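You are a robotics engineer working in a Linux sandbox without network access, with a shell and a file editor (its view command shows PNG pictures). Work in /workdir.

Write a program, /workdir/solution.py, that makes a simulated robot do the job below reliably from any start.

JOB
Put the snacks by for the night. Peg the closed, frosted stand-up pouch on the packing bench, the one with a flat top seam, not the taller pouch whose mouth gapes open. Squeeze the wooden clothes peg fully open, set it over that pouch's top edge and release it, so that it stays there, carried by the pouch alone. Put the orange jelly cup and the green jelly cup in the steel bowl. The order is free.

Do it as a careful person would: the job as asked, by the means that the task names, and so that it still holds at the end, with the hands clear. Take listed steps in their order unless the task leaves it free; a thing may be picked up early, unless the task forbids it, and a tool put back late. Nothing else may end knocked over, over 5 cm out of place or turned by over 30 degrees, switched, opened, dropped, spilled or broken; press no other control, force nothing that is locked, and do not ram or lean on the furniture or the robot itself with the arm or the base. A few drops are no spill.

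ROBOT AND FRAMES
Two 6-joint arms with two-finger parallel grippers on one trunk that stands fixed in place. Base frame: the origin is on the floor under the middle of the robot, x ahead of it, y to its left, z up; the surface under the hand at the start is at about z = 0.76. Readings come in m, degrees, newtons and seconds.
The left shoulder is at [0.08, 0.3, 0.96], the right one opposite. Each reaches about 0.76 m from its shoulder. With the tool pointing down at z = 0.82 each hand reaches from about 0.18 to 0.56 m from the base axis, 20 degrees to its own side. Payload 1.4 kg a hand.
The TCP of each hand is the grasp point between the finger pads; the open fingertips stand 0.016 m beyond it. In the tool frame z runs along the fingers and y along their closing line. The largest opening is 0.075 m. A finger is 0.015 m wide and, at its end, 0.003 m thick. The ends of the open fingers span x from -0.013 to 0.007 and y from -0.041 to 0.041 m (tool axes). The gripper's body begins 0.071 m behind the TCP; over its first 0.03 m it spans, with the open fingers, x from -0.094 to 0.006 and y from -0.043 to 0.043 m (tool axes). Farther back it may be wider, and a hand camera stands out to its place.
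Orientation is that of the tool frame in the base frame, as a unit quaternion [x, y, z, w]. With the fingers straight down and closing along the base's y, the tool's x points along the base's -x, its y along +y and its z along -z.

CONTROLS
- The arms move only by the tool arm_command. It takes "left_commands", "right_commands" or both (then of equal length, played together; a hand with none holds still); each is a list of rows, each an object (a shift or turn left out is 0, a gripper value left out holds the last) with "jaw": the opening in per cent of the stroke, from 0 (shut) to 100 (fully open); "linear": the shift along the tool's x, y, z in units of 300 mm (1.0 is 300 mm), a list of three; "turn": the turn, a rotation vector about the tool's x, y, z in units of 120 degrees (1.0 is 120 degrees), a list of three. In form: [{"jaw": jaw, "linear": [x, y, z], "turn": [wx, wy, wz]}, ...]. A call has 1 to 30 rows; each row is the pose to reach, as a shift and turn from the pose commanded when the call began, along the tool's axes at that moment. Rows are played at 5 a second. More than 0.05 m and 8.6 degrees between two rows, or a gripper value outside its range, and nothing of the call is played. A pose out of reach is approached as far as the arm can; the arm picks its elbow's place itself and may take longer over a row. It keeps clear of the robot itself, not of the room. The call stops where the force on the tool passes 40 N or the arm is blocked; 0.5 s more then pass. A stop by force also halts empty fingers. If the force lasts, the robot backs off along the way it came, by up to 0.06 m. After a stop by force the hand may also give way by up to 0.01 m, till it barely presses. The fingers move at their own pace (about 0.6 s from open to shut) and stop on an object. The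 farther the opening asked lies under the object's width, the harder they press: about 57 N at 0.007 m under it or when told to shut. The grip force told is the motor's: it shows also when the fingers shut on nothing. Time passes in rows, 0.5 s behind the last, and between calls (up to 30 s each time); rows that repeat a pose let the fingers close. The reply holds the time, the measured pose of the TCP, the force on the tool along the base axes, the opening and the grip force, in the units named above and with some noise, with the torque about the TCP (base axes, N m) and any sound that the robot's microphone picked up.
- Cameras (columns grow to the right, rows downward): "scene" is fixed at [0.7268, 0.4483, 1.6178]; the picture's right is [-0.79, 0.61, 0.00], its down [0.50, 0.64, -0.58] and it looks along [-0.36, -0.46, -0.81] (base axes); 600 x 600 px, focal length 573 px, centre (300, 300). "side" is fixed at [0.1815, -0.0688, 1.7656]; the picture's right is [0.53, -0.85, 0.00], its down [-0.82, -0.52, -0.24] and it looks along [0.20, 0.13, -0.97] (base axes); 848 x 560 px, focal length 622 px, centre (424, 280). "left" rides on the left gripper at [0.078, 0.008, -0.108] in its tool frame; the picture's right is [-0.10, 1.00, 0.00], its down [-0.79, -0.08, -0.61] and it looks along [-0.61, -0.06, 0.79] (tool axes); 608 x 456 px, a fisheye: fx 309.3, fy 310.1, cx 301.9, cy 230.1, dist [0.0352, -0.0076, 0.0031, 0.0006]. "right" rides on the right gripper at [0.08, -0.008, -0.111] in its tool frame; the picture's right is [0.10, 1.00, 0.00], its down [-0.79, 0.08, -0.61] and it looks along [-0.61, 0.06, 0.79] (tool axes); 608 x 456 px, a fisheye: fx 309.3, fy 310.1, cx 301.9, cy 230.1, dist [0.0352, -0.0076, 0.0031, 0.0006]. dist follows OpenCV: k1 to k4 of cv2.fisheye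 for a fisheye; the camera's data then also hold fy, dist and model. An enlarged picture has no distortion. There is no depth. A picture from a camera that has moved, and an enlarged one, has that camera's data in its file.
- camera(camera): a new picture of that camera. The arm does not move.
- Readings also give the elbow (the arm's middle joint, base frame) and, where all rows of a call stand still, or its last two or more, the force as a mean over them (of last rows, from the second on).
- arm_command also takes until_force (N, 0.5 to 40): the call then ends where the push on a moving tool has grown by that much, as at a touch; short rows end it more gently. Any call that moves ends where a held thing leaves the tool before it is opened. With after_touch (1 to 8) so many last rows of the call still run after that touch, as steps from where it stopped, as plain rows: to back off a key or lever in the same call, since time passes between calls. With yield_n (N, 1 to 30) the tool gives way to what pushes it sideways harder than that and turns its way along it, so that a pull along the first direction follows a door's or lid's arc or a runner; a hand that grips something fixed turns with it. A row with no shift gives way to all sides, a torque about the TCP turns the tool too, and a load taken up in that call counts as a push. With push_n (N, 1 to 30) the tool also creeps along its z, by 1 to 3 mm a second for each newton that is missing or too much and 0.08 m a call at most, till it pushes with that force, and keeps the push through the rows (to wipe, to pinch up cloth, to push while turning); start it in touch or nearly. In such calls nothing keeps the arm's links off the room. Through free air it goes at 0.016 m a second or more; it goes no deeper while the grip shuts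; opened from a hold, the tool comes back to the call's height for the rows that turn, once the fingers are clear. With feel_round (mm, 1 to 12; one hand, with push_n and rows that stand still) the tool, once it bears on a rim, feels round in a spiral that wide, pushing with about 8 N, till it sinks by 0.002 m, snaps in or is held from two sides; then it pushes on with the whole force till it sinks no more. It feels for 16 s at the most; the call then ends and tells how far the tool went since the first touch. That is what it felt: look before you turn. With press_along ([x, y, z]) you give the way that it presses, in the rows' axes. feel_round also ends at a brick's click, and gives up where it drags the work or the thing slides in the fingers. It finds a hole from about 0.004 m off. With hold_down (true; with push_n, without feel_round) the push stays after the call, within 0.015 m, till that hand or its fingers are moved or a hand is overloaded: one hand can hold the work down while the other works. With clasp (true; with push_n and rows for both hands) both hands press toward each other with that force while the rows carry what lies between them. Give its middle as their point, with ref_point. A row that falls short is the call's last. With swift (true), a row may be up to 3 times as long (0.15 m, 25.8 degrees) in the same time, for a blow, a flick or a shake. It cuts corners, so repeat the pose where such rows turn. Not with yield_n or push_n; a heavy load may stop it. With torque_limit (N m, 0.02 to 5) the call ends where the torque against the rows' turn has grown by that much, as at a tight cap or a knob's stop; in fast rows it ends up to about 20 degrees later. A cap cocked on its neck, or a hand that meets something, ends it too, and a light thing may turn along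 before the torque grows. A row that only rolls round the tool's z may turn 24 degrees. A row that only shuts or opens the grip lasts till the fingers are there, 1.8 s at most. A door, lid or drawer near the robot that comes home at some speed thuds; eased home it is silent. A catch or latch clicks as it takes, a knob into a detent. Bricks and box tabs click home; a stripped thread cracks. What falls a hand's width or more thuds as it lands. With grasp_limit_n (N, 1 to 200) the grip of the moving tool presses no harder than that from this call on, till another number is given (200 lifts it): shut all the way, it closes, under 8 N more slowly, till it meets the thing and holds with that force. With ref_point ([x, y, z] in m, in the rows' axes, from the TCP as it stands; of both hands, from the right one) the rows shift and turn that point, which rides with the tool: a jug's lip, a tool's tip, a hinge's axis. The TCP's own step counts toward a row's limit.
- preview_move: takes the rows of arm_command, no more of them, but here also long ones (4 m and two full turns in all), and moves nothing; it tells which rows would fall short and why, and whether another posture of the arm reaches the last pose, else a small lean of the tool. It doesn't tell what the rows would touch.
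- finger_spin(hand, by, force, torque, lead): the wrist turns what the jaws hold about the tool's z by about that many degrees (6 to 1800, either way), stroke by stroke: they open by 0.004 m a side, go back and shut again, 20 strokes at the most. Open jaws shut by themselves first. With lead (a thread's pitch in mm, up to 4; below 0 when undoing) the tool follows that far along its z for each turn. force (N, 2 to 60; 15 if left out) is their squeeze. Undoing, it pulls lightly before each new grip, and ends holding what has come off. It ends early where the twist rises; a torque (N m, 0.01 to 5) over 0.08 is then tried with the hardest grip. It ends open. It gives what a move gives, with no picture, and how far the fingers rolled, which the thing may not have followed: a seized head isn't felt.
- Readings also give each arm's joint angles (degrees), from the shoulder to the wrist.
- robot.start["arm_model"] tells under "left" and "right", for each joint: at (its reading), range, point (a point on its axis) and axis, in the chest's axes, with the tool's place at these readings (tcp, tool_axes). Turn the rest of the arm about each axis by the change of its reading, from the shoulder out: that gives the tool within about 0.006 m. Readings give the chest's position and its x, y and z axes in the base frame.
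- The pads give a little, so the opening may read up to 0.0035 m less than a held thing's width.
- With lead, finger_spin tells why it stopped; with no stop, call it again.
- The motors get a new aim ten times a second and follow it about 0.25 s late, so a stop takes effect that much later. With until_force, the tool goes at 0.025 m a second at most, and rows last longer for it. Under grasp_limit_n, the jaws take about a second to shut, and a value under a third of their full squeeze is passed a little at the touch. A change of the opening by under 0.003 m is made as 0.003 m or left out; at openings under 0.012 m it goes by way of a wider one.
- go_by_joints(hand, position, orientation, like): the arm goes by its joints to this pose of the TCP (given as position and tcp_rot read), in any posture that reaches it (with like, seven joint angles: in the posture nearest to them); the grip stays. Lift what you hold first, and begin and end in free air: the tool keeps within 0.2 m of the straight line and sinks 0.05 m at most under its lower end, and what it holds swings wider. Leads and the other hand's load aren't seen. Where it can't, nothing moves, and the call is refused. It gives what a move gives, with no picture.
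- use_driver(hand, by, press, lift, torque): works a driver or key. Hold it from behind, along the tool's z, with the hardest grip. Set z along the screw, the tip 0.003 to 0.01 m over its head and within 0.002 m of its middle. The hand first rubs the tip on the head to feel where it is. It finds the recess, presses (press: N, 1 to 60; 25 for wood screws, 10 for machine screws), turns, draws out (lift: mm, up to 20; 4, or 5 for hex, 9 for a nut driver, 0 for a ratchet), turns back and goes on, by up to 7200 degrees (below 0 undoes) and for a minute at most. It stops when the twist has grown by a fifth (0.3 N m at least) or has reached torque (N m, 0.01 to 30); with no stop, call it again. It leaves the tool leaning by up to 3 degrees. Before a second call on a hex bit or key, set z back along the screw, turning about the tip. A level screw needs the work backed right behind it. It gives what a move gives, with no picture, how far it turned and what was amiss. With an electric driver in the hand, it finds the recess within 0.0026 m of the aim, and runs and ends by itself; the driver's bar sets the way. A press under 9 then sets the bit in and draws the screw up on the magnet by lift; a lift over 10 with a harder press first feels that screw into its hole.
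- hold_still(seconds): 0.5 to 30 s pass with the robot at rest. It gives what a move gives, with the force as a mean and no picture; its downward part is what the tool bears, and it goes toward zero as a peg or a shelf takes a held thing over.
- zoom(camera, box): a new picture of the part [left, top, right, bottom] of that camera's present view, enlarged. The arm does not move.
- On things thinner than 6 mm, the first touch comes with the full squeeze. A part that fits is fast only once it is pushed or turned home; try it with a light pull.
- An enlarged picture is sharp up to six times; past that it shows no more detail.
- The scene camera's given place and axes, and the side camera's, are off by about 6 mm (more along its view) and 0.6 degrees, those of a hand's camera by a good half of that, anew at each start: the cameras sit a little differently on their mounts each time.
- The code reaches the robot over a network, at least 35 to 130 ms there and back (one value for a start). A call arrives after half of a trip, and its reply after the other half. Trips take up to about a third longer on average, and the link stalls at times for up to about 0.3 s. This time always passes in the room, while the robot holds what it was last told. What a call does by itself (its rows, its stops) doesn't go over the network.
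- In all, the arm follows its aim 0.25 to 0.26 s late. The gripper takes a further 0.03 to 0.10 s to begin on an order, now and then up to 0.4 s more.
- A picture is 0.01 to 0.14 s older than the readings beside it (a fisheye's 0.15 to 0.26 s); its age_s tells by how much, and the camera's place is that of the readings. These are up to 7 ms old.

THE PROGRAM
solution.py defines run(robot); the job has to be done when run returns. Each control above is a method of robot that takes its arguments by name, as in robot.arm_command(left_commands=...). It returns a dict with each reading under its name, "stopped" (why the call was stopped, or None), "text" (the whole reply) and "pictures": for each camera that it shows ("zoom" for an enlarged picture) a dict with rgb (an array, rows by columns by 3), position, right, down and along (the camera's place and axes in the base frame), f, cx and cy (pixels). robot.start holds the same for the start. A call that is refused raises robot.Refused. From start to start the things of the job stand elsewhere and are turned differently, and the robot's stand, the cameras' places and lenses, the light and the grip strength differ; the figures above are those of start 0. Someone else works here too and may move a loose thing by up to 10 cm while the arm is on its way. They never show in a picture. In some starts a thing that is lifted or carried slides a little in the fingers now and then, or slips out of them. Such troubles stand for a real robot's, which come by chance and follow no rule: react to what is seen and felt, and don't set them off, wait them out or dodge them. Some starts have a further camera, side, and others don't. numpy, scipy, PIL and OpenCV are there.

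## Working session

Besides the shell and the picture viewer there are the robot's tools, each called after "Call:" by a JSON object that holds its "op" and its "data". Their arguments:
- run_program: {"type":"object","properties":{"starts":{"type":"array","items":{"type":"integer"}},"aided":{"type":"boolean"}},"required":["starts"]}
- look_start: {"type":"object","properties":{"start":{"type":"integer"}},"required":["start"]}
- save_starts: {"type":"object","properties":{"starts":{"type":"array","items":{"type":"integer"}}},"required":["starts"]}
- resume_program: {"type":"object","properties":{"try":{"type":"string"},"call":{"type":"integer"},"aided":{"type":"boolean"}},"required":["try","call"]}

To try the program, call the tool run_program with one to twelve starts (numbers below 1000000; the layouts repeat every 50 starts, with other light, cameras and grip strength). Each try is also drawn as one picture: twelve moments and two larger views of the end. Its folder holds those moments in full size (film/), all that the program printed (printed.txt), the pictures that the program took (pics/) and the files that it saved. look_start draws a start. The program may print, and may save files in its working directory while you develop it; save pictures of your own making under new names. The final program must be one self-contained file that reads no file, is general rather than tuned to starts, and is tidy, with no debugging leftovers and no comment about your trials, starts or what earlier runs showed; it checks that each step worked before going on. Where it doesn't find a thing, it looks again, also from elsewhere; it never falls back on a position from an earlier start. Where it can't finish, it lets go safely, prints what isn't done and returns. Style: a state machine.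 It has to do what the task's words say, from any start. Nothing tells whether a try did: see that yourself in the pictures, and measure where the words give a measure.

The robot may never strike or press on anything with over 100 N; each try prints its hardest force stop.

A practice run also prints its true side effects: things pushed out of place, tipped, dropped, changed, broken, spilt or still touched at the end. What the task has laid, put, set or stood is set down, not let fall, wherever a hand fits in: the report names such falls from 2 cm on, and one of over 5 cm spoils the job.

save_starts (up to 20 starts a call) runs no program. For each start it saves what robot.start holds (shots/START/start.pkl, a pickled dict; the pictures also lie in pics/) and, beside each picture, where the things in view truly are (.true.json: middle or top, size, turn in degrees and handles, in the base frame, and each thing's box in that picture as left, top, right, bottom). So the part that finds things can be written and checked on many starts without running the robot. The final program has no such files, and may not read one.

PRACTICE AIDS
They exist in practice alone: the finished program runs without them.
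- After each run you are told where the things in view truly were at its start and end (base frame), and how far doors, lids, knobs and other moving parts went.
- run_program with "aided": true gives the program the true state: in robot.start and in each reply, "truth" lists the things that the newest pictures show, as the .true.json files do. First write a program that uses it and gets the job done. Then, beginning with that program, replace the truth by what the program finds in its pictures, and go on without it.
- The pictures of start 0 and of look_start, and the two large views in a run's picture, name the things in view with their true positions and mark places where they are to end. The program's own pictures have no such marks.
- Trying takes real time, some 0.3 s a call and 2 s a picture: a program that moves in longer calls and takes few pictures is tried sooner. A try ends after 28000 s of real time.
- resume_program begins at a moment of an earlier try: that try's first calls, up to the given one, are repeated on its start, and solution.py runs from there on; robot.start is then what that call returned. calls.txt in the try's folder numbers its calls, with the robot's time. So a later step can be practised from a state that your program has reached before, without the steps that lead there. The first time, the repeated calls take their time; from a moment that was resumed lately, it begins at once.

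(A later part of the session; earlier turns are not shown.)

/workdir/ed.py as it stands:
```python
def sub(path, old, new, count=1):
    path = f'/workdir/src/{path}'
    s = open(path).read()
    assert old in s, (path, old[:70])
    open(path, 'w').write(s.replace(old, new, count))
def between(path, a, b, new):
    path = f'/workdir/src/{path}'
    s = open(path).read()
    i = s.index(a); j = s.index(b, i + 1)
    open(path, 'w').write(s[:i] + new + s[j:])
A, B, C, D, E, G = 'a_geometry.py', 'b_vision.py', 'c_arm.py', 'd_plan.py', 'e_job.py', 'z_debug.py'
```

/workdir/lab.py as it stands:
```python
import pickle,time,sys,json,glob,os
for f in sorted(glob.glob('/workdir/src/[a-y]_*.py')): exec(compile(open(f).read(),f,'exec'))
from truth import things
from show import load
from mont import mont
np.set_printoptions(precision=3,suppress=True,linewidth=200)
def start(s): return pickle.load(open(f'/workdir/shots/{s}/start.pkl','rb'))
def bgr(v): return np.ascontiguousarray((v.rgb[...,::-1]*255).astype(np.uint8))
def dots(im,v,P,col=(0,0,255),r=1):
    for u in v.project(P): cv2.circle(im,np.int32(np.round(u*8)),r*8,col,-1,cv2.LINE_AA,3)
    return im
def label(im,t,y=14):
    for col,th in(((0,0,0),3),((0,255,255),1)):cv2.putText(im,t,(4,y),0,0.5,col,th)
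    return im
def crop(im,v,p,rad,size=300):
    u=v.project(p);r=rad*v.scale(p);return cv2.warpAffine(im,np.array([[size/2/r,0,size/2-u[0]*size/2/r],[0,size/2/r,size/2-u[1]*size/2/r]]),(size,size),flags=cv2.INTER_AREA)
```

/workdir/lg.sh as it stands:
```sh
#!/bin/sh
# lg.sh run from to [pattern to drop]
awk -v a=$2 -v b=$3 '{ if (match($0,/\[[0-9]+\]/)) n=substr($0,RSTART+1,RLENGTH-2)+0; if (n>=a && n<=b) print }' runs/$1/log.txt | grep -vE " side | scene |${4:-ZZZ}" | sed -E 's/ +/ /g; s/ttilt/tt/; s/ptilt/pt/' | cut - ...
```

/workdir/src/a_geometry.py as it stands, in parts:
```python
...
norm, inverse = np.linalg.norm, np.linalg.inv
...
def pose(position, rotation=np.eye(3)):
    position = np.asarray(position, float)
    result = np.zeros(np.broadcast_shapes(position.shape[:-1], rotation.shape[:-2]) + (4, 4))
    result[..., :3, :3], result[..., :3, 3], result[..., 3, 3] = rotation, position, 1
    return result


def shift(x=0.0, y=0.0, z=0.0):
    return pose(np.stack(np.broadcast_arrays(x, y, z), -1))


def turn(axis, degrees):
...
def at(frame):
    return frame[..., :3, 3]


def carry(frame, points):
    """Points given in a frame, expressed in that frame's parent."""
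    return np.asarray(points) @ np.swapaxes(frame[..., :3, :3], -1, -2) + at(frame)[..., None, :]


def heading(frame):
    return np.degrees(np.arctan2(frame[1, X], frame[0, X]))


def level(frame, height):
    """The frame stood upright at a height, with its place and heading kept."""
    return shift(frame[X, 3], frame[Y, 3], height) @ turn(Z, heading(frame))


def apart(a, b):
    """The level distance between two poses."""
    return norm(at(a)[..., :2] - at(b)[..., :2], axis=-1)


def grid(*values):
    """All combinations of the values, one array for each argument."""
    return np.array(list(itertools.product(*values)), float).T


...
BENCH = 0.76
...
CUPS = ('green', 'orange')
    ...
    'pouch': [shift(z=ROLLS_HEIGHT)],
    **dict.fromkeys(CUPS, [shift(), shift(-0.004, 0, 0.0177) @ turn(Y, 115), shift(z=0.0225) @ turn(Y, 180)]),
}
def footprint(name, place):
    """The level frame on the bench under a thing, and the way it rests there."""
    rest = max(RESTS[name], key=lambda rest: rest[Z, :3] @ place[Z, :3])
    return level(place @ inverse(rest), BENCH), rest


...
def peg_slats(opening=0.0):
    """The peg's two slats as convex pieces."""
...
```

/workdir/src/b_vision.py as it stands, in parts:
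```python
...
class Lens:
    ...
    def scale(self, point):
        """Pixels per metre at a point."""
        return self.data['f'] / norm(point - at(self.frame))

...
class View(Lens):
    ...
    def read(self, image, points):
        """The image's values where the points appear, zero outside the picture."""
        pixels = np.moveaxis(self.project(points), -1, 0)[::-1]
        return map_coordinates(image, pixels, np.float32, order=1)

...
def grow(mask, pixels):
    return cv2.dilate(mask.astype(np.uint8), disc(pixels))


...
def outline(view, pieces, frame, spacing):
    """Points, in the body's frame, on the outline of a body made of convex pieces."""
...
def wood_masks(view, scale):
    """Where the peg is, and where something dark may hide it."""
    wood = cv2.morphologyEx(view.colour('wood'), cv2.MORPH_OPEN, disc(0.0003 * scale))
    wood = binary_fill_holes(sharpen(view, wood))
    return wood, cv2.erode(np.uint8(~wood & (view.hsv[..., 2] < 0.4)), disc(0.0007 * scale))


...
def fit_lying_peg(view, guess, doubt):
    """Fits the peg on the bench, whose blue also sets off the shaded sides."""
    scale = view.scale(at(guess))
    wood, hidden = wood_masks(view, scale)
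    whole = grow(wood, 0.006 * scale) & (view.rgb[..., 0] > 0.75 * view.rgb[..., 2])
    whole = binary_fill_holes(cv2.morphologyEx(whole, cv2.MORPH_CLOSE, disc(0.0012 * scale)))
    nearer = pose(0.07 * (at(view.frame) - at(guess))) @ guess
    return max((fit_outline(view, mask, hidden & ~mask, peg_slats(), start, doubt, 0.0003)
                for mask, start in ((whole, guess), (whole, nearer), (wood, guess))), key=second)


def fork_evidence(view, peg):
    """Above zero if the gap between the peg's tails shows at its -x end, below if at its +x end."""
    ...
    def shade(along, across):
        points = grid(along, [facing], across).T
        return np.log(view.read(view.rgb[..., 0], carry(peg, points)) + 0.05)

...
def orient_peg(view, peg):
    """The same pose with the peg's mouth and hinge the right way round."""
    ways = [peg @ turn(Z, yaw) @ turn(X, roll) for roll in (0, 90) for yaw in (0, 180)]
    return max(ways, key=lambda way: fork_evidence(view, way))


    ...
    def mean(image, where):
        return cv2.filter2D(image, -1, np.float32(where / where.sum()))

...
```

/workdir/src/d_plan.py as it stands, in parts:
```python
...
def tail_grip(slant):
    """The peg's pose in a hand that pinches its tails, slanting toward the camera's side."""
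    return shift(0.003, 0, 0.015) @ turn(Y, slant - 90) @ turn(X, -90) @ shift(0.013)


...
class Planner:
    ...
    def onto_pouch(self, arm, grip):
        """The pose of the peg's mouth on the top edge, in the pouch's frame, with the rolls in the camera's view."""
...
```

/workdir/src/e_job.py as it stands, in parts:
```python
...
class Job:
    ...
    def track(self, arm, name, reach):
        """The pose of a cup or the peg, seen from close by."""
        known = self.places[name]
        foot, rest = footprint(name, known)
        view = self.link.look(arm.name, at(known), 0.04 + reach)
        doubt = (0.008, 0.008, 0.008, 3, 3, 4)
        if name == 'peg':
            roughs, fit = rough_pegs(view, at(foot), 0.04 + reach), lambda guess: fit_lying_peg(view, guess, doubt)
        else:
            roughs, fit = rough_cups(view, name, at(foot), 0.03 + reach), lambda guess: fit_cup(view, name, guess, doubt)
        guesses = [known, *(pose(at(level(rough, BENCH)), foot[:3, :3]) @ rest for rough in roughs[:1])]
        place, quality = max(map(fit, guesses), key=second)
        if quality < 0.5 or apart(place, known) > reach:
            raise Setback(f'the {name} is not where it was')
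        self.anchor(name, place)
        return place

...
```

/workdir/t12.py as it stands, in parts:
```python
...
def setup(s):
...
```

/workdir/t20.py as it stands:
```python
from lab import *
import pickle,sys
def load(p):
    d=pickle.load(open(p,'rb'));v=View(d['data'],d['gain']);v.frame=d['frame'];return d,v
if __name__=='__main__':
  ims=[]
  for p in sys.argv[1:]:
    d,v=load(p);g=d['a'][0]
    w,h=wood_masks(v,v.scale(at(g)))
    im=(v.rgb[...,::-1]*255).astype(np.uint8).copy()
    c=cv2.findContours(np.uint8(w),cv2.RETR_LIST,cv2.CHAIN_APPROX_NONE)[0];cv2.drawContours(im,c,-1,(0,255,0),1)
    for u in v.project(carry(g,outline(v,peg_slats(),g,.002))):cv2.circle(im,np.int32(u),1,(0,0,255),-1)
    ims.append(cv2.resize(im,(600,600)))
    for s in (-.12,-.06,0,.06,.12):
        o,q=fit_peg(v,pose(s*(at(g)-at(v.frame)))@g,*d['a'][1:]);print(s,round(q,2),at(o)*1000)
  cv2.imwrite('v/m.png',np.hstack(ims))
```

View /workdir/v/m.jpg

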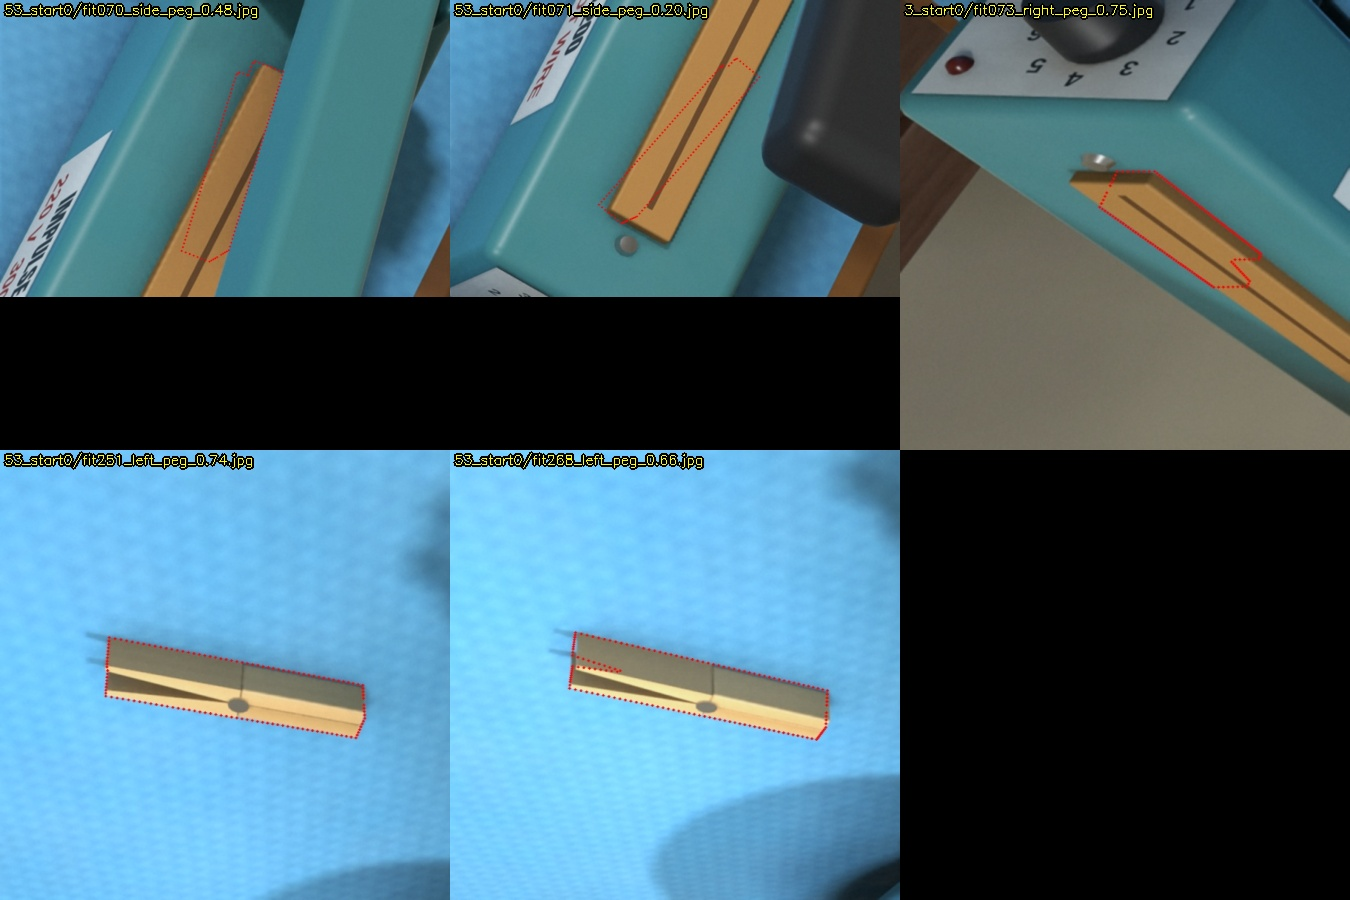

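```bash
cd /workdir && cat > p1.py <<'EOF'
from ed import *
# footprint keeps the thing's own place
sub(A, "    return level(place @ inverse(rest), BENCH), rest", "    return shift(*at(place)[:2], BENCH) @ turn(Z, heading(place @ inverse(rest))), rest")
sub(A, "shift(-0.004, 0, 0.0177) @ turn(Y, 115)", "shift(z=0.0177) @ turn(Y, 115)")
between(A, "def level(", "def apart(", "")
sub(E, "pose(at(level(rough, BENCH)), foot[:3, :3]) @ rest", "pose([*at(rough)[:2], BENCH], foot[:3, :3]) @ rest")
sub(B, "whole = grow(wood, 0.006 * scale) & (view.rgb[..., 0] > 0.75 * view.rgb[..., 2])", "whole = grow(wood, 0.012 * scale) & (view.rgb[..., 0] > 0.75 * view.rgb[..., 2])")
EOF
python3 p1.py; grep -n "level(" src/*.py; cat > t27.py <<'EOF'
from t20 import *
rows=pickle.load(open('lying.pkl','rb')); ims=[]
for f,fn,tilt,dist,q0 in rows:
    if dist<0.245 or q0==0 or 'fit073' in f or ('052_start2' in f and '054' not in f): continue
    d,v=load(f); t=d['truth'][0]; g=d['a'][0]
    p,q=fit_lying_peg(v,g,d['a'][1])
    ways=[p @ turn(Z, yaw) @ turn(X, roll) for roll in (0, 90) for yaw in (0, 180)]
    ev=[fork_evidence(v,w) for w in ways]; o=orient_peg(v,p)
    print(f[5:],tilt,q0,round(q,2),np.round(ev,2),'side' if abs(o[2,2])<.7 else 'flat',round((heading(o)-t['yaw']+90)%360-90), np.round((at(p)-t['centre'])*1000))
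    ims.append(label(crop(dots(bgr(v),v,carry(o,outline(v,peg_slats(),o,.002))),v,at(o),.05),f[5:]))
while len(ims)%6: ims.append(0*ims[0])
cv2.imwrite('v/m.jpg',np.vstack([np.hstack(ims[i:i+6]) for i in range(0,len(ims),6)]))
EOF
python3 t27.py
```

```text
049_start14/fit009.pkl 0 0.91 0.99 [ 0.14 -0.14  0.02 -0.02] flat -3 [2. 0. 3.]
049_start2/fit009.pkl 0 0.64 1.0 [ 0.34 -0.34 -0.01  0.01] flat 0 [ 2.  7. 11.]
049_start2/fit024.pkl 0 0.72 0.99 [ 0.24 -0.24 -0.01  0.01] flat 1 [1. 8. 4.]
049_start4/fit009.pkl 0 0.95 0.98 [-0.    0.    0.08 -0.08] side 1 [-4. -9.  9.]
049_start4/fit024.pkl 0 0.95 0.99 [ 0.05 -0.05 -0.05  0.05] flat 0 [ -4. -11.   6.]
049_start4/fit039.pkl 0 0.95 0.99 [ 0.17 -0.17 -0.03  0.03] flat 0 [ -5. -10.   4.]
049_start4/fit054.pkl 0 0.97 0.99 [ 0.18 -0.18 -0.03  0.03] flat 0 [ -5. -11.   4.]
049_start6/fit028.pkl 0 0.78 0.92 [ 0.28 -0.28 -0.    0.  ] flat -2 [-4.  3.  8.]
052_start0/fit110.pkl 0 0.75 1.0 [ 0.29 -0.29 -0.01  0.01] flat 2 [-7. -5.  4.]
052_start2/fit054.pkl 0 0.76 1.0 [ 0.33 -0.33 -0.01  0.01] flat 0 [ 2.  8. 10.]
053_start0/fit083.pkl 0 1.0 1.0 [ 0.15 -0.15 -0.02  0.02] flat 1 [ -0. -15.   1.]
053_start0/fit217.pkl 90 0.82 0.98 [-0.04  0.04  0.56 -0.56] side -8 [-3. -2.  1.]
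053_start0/fit251.pkl 90 0.74 0.99 [-0.1   0.1   0.69 -0.69] side -4 [ 2. -8.  0.]
053_start0/fit268.pkl 90 0.66 0.78 [-0.22  0.22  0.65 -0.65] side 3 [  4. -11.  -2.]
053_start14/fit115.pkl 0 0.92 1.0 [ 0.23 -0.23 -0.    0.  ] flat -1 [-4.  0.  2.]
053_start2/fit074.pkl 0 1.0 1.0 [ 0.35 -0.35 -0.01  0.01] flat 0 [ 2.  8. 10.]
053_start2/fit113.pkl 0 0.81 0.93 [-0.27  0.27 -0.    0.  ] flat 2 [ 4. 10.  3.]
053_start5/fit065.pkl 0 1.0 1.0 [ 0.31 -0.31 -0.    0.  ] flat -2 [-1. -1. -4.]
053_start5/fit082.pkl 0 0.79 1.0 [ 0.16 -0.16  0.   -0.  ] flat 1 [-3.  3.  3.]
053_start5/fit180.pkl 90 0.71 0.69 [-0.13  0.13  0.97 -0.97] side -2 [-9. 22. -4.]
053_start5/fit197.pkl 90 0.65 0.7 [-0.13  0.13  0.99 -0.99] side -1 [-8. 22. -4.]
```

View /workdir/v/m.jpg

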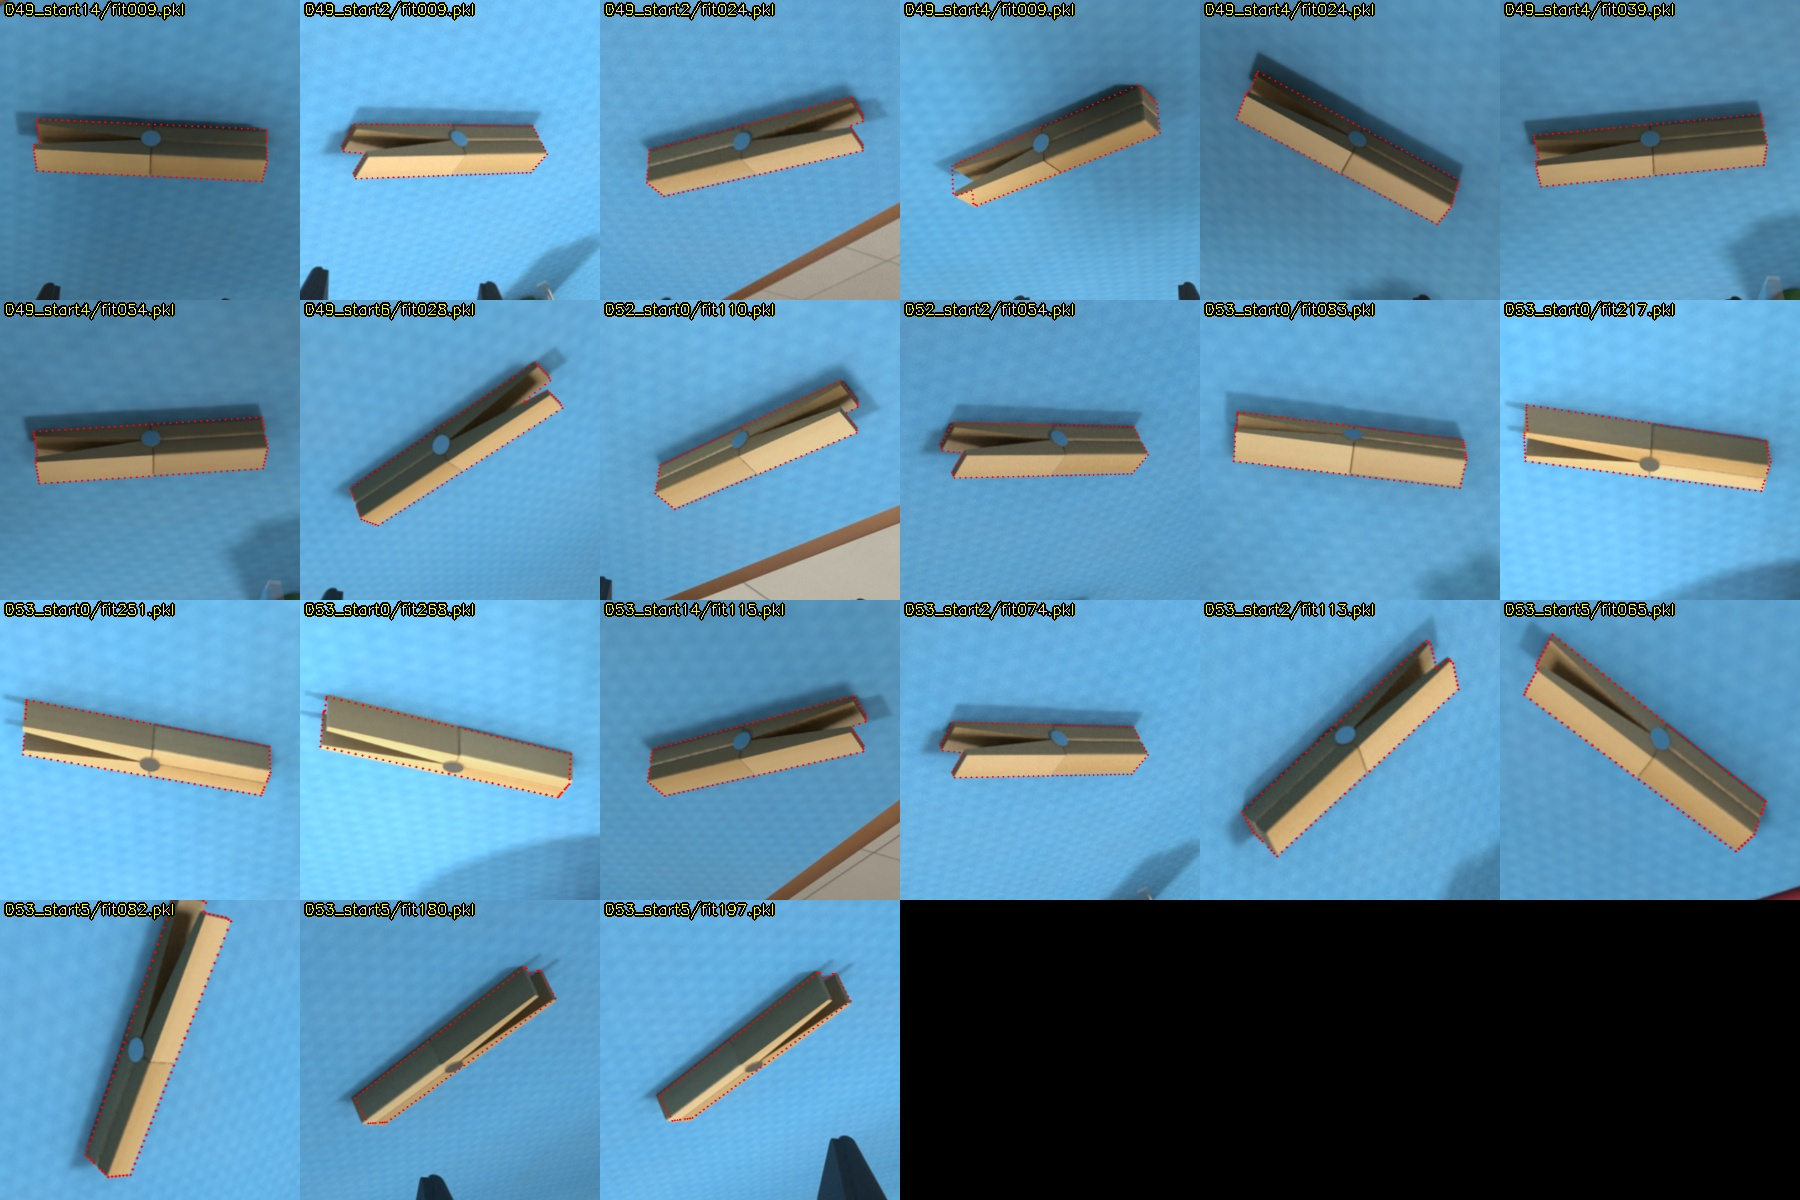

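```bash
cd /workdir && cat > p1.py <<'EOF'
from ed import *
between(B, "    def shade(along, across):", "def orient_peg", '''    def shade(along, across):
        points = carry(peg, grid(along, [facing], across).T)
        red, blue = (np.log(view.read(view.rgb[..., channel], points) + 0.05) for channel in (0, 2))
        return np.stack([red, 2 * (red - blue)], 1)

    oddness = []
    for end in (-1, 1):
        wood = np.median(shade(end * np.linspace(0.006, 0.014, 9), (-0.004, -0.003, 0.003, 0.004)), 0)
        gap = shade(end * np.linspace(0.02, 0.034, 15), (-0.002, -0.0015, -0.001, 0.001, 0.0015, 0.002))
        oddness.append(norm(gap - wood, axis=1).mean())
    return oddness[0] - oddness[1]


''')
EOF
python3 p1.py; python3 t27.py | cut -c1-80
```

```text
049_start14/fit009.pkl 0 0.91 0.99 [ 0.82 -0.82  0.02 -0.02] flat -3 [2. 0. 3.]
049_start2/fit009.pkl 0 0.64 1.0 [ 0.71 -0.71 -0.01  0.01] flat 0 [ 2.  7. 11.]
049_start2/fit024.pkl 0 0.72 0.99 [ 0.67 -0.67 -0.03  0.03] flat 1 [1. 8. 4.]
049_start4/fit009.pkl 0 0.95 0.98 [ 0.58 -0.58  0.07 -0.07] flat 1 [-4. -9.  9.]
049_start4/fit024.pkl 0 0.95 0.99 [ 0.73 -0.73 -0.03  0.03] flat 0 [ -4. -11.   
049_start4/fit039.pkl 0 0.95 0.99 [ 0.66 -0.66 -0.02  0.02] flat 0 [ -5. -10.   
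049_start4/fit054.pkl 0 0.97 0.99 [ 0.66 -0.66 -0.01  0.01] flat 0 [ -5. -11.   
049_start6/fit028.pkl 0 0.78 0.92 [ 0.98 -0.98 -0.01  0.01] flat -2 [-4.  3.  8.
052_start0/fit110.pkl 0 0.75 1.0 [ 0.7  -0.7  -0.03  0.03] flat 2 [-7. -5.  4.]
052_start2/fit054.pkl 0 0.76 1.0 [ 0.67 -0.67 -0.01  0.01] flat 0 [ 2.  8. 10.]
053_start0/fit083.pkl 0 1.0 1.0 [ 0.54 -0.54 -0.04  0.04] flat 1 [ -0. -15.   1.
053_start0/fit217.pkl 90 0.82 0.98 [-0.06  0.06  0.49 -0.49] side -8 [-3. -2.  1
053_start0/fit251.pkl 90 0.74 0.99 [-0.15  0.15  0.68 -0.68] side -4 [ 2. -8.  0
053_start0/fit268.pkl 90 0.66 0.78 [-0.18  0.18  0.56 -0.56] side 3 [  4. -11.  
053_start14/fit115.pkl 0 0.92 1.0 [ 0.8  -0.8  -0.05  0.05] flat -1 [-4.  0.  2.
053_start2/fit074.pkl 0 1.0 1.0 [ 0.74 -0.74 -0.02  0.02] flat 0 [ 2.  8. 10.]
053_start2/fit113.pkl 0 0.81 0.93 [-0.92  0.92  0.01 -0.01] flat 2 [ 4. 10.  3.]
053_start5/fit065.pkl 0 1.0 1.0 [ 0.75 -0.75 -0.01  0.01] flat -2 [-1. -1. -4.]
053_start5/fit082.pkl 0 0.79 1.0 [ 1.   -1.   -0.02  0.02] flat 1 [-3.  3.  3.]
053_start5/fit180.pkl 90 0.71 0.69 [-0.26  0.26  0.96 -0.96] side -2 [-9. 22. -4
053_start5/fit197.pkl 90 0.65 0.7 [-0.23  0.23  0.96 -0.96] side -1 [-8. 22. -4.
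```

```bash
cd /workdir && cat > t28.py <<'EOF'
from t12 import *
for s in range(20):
    L, P = setup(s); del P.places['peg']
    for c in CUPS: del P.places[c]
    print(s, np.round(at(P.places['pouch'])[:2],2), round(heading(P.places['pouch'])), *[a.name[0] + ' ' + ' '.join(f'{P.onto_pouch(a, tail_grip(k))[0]:5.1f}' for k in (40, 55, 60, 65, 70, 80)) for a in L.arms.values()])
EOF
python3 t28.py
```

```text
0 [0.48 0.11] -2 l  -0.4  -1.3  -2.1  -2.8  -3.8  -4.1 r  -1.9  -1.3  -2.1  -2.8  -3.8  -4.1
1 [0.55 0.14] -61 l  -0.4  -1.3  -2.1  -2.8  -3.8  -4.1 r  -inf  -inf  -inf  -inf  -inf  -inf
2 [0.47 0.15] -160 l  -0.4  -1.6  -2.1  -2.8  -4.0  -4.1 r  -1.2  -1.6  -2.1  -2.8  -4.0  -4.1
3 [0.58 0.1 ] 11 l  -0.4  -1.3  -2.1  -2.8  -3.8  -4.1 r  -3.2  -1.3  -2.1  -2.8  -3.8  -4.1
4 [0.54 0.04] -139 l  -inf  -5.8  -5.2  -5.6  -5.5  -5.7 r  -0.4  -1.6  -2.1  -2.8  -4.0  -4.1
5 [0.61 0.08] 132 l  -0.6  -1.6  -2.1  -2.8  -4.0  -4.1 r  -inf  -inf  -inf  -inf  -inf  -inf
6 [0.59 0.04] -50 l  -0.6  -1.3  -2.1  -2.8  -3.8  -4.1 r  -inf  -inf  -inf  -inf  -inf  -inf
7 [0.48 0.11] 63 l  -inf  -inf  -inf  -inf  -inf  -inf r  -0.4  -1.3  -2.1  -2.8  -3.8  -4.1
8 [0.57 0.06] 125 l  -0.4  -1.6  -2.1  -2.8  -4.0  -4.1 r  -inf  -inf  -inf  -inf  -inf  -inf
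9 [0.45 0.09] -46 l  -0.4  -1.3  -2.1  -2.8  -3.8  -4.1 r  -inf  -inf  -inf  -inf  -inf  -inf
10 [0.49 0.06] 11 l  -0.4  -1.3  -2.1  -2.8  -3.8  -4.1 r  -0.4  -1.3  -2.1  -2.8  -3.8  -4.1
11 [0.54 0.14] -7 l  -0.4  -1.3  -2.1  -2.8  -3.8  -4.1 r  -inf  -3.9  -3.5  -3.6  -4.2  -4.1
12 [0.49 0.1 ] 24 l  -0.4  -1.3  -2.1  -2.8  -3.8  -4.1 r  -0.4  -1.3  -2.1  -2.8  -3.8  -4.1
13 [0.54 0.08] -28 l  -0.4  -1.3  -2.1  -2.8  -3.8  -4.1 r  -inf  -inf  -inf  -inf  -inf  -6.5
14 [0.61 0.06] 107 l  -3.0  -2.0  -2.1  -2.8  -4.0  -4.1 r  -inf  -inf  -inf  -inf  -inf  -inf
15 [0.6  0.08] 99 l  -inf  -2.3  -2.6  -3.2  -4.1  -4.4 r  -inf  -inf  -inf  -inf  -inf  -inf
16 [0.55 0.18] -66 l  -0.8  -1.3  -2.1  -2.8  -3.8  -4.2 r  -inf  -inf  -inf  -inf  -inf  -inf
17 [0.57 0.06] 60 l  -inf  -inf  -inf  -inf  -inf  -inf r  -1.6  -1.3  -2.1  -2.8  -3.8  -4.1
18 [0.54 0.06] 71 l  -inf  -inf  -inf  -inf  -inf  -inf r  -1.2  -1.3  -2.1  -2.8  -3.8  -4.1
19 [0.55 0.13] 96 l  -2.1  -2.5  -2.8  -3.7  -4.2  -4.9 r  -inf  -inf  -inf  -5.9  -5.5  -4.5
```

```bash
cd /workdir && cat > t29.py <<'EOF'
from t20 import *
ims=[]
for f in sorted(glob.glob('runs/0[45]*/fit*.pkl')):
    if not glob.glob(f[:-4]+'_[lr]*peg*.jpg'): continue
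    d=pickle.load(open(f,'rb'))
    if d['f']!='fit_peg' or len(d['a'])<3 or d['a'][2]!=7.5: continue
    d,v=load(f); p,q=d['out']; w,h=wood_masks(v,v.scale(at(p)))
    inside=carry(p,np.concatenate([(s[:,None]+s[None]).reshape(-1,3)/2*0.8+0.2*s.mean(0) for s in peg_slats(7.5)]))
    jaw=np.concatenate([carry(turn(Y,-sg*3.75),grid(np.linspace(-.02,.032,14),[0],sg*np.array([.0035,.0045])).T) for sg in (1,-1)])
    c=v.read(np.float32(w),carry(p,jaw)); hsv=np.stack([v.read(v.hsv[...,k],carry(p,jaw)) for k in range(3)],1)
    print(f,round(q,2),'cover',c.mean().round(2),np.median(hsv,0),hsv.std(0),d['truth'] and d['truth'][0]['centre'][2])
    im=bgr(v); im[w>0]=im[w>0]//2+[0,100,0]
    ims.append(label(crop(dots(im,v,carry(p,jaw)),v,at(p),.06,400),f[5:]))
cv2.imwrite('v/m.jpg',np.hstack(ims))
EOF
python3 t29.py; ./lg.sh 053_start14 54 80 "vantage|fork| line " 150 | head -40
```

```text
runs/052_start0/fit180.pkl 0.74 cover 1.0 [36.223  0.439  0.519] [1.363 0.041 0.054] 0.953
runs/053_start14/fit205.pkl 0.79 cover 1.0 [41.663  0.315  0.36 ] [8.882 0.048 0.047] 0.955
runs/053_start2/fit236.pkl 0.52 cover 1.0 [40.376  0.339  0.363] [1.369 0.024 0.049] 0.954
 [55] #35 right orange q=1.00 at [511.6 117.9 764.9] err [3.6 5.9 4.9] yaw 174.0 tt 0 intool [ 35. 17.3 210.6] up [-0.1 2. 57.3]
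[55] t=60.7 TAKE ['orange', 'peg'] right
 [56] grip right (0.052,) -> 0.0526 F=0.1
 [58] #36 right orange q=1.00 at [506.6 116.5 764.3] err [-1.4 4.5 4.3] yaw 173.9 tt 0 intool [ 9.8 0.3 69.5] up [ 0.6 3. 57.2]
 [59] #37 right orange q=1.00 at [507.2 116.6 763.9] err [-0.8 4.6 3.9] yaw 175.3 tt 0 intool [ 9.6 0.3 70.1] up [ 0.8 3. 57.2]
 [59] #38 right orange q=1.00 at [507.5 116.7 763.9] err [-0.5 4.7 3.9] yaw 174.5 tt 0 intool [ 9.5 0.3 70.3] up [ 1. 3.2 57.2]
 [62] #39 right orange q=0.95 at [507.1 116.4 764.2] err [-0.9 4.4 4.2] yaw 175.6 tt 0 intool [ 7. 0.1 40.9] up [ 1. 3.1 57.2]
 [64] #40 right orange q=0.84 at [509. 114. 764.] err [1. 2. 4.] yaw 175.4 tt 0 intool [ 5.2 -2. 22.7] up [ 1. 3.1 57.2]
 [66] #41 right orange q=0.83 at [509.5 113.7 764.8] err [1.5 1.7 4.8] yaw 176.7 tt 0 intool [ 5.3 -0.5 19.9] up [ 1.1 3.2 57.2]
 [68] grip right (0, 18) -> 0.027 F=15.7
 STOP stopped in row 5 (right hand): the held thing left the tool; the commanded pose is now the measured one
take: the orange is not in the right hand
[69] t=80.1 RECOVER ['orange', 'peg'] right
 [70] grip right (0.044,) -> 0.0439 F=0.1
[71] t=86.7 CHOOSE ['orange', 'peg'] right
[75] t=86.7 INSPECT ['orange', 'peg'] right
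```

View /workdir/v/m.jpg

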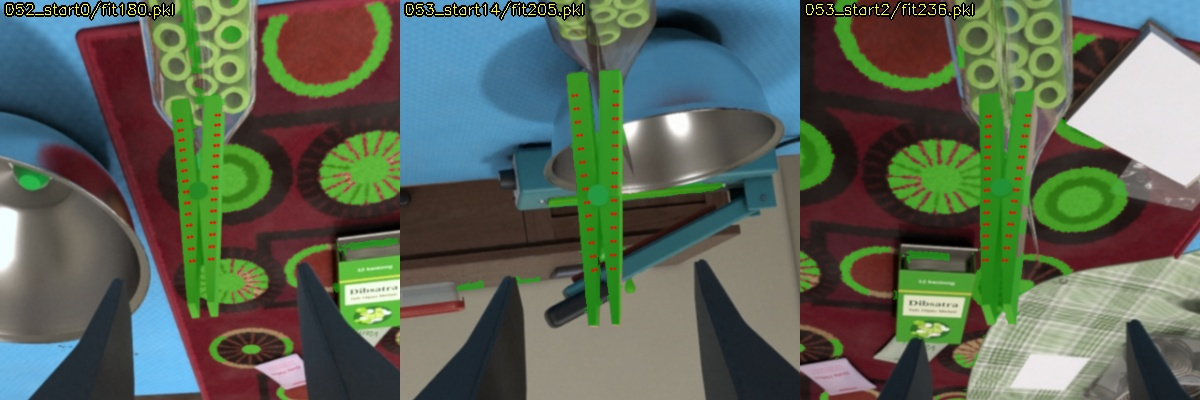

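```bash
cd /workdir && sed -n '/^take: the orange/,$p' runs/053_start14/log.txt | grep -E "orange|^\[" | head -14 | cut -c1-170; ls runs/053_start14/*orange*.jpg | head -20; grep -n -B1 -A3 "left the tool" runs/053_start14/calls.txt | cut -c1-200 | head
```

```text
take: the orange is not in the right hand
[69] t=80.1 RECOVER ['orange', 'peg'] right
[71] t=86.7 CHOOSE ['orange', 'peg'] right
  [74] #44 side orange q=0.94 at [490.9 102.  758.4] err [ 1.9  2.  -1.6] yaw 177.7 ttilt 0
[75] t=86.7 INSPECT ['orange', 'peg'] right
  [79] #48 side orange q=0.94 at [490.9 102.  758.6] err [ 1.9  2.  -1.4] yaw 177.2 ttilt 0
  [82] #50 right orange q=0.96 at [491.9 107.1 763.6] err [2.9 7.1 3.6] yaw 177.2 ttilt 0 intool [ 37.4   8.2 210.9] up [-0.   1.9 57.3]
[82] t=92.8 TAKE ['orange', 'peg'] right
  [85] #51 right orange q=0.00 at [491.9 107.1 760. ] err [-60.1  50.1   0. ] yaw 178.2 ttilt 0 intool [14.3 -0.6 75.8] up [ 0.   0.  57.3]
  [85] #52 right orange q=0.75 at [544.6  58.3 762.4] err [-7.4  1.3  2.4] yaw 178.9 ttilt 0 intool [ -3.9 -69.2  87.2] up [-0.1  2.4 57.3]
take: the orange is not where it was
[85] t=99.6 RECOVER ['orange', 'peg'] right
[86] t=104.4 CHOOSE ['orange', 'peg'] right
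  [89] #55 side orange q=0.94 at [554.   64.5 758.6] err [ 2.   7.5 -1.4] yaw 177.1 ttilt 0
runs/053_start14/fit035_right_orange_1.00.jpg
runs/053_start14/fit036_right_orange_1.00.jpg
runs/053_start14/fit037_right_orange_1.00.jpg
runs/053_start14/fit038_right_orange_1.00.jpg
runs/053_start14/fit039_right_orange_0.95.jpg
runs/053_start14/fit040_right_orange_0.84.jpg
runs/053_start14/fit041_right_orange_0.83.jpg
runs/053_start14/fit050_right_orange_0.96.jpg
runs/053_start14/fit051_right_orange_0.00.jpg
runs/053_start14/fit052_right_orange_0.75.jpg
runs/053_start14/fit061_right_orange_0.95.jpg
runs/053_start14/fit070_right_orange_0.95.jpg
runs/053_start14/fit079_right_orange_0.94.jpg
runs/053_start14/fit088_right_orange_0.93.jpg
runs/053_start14/fit097_right_orange_0.96.jpg
runs/053_start14/fit106_right_orange_0.93.jpg
```

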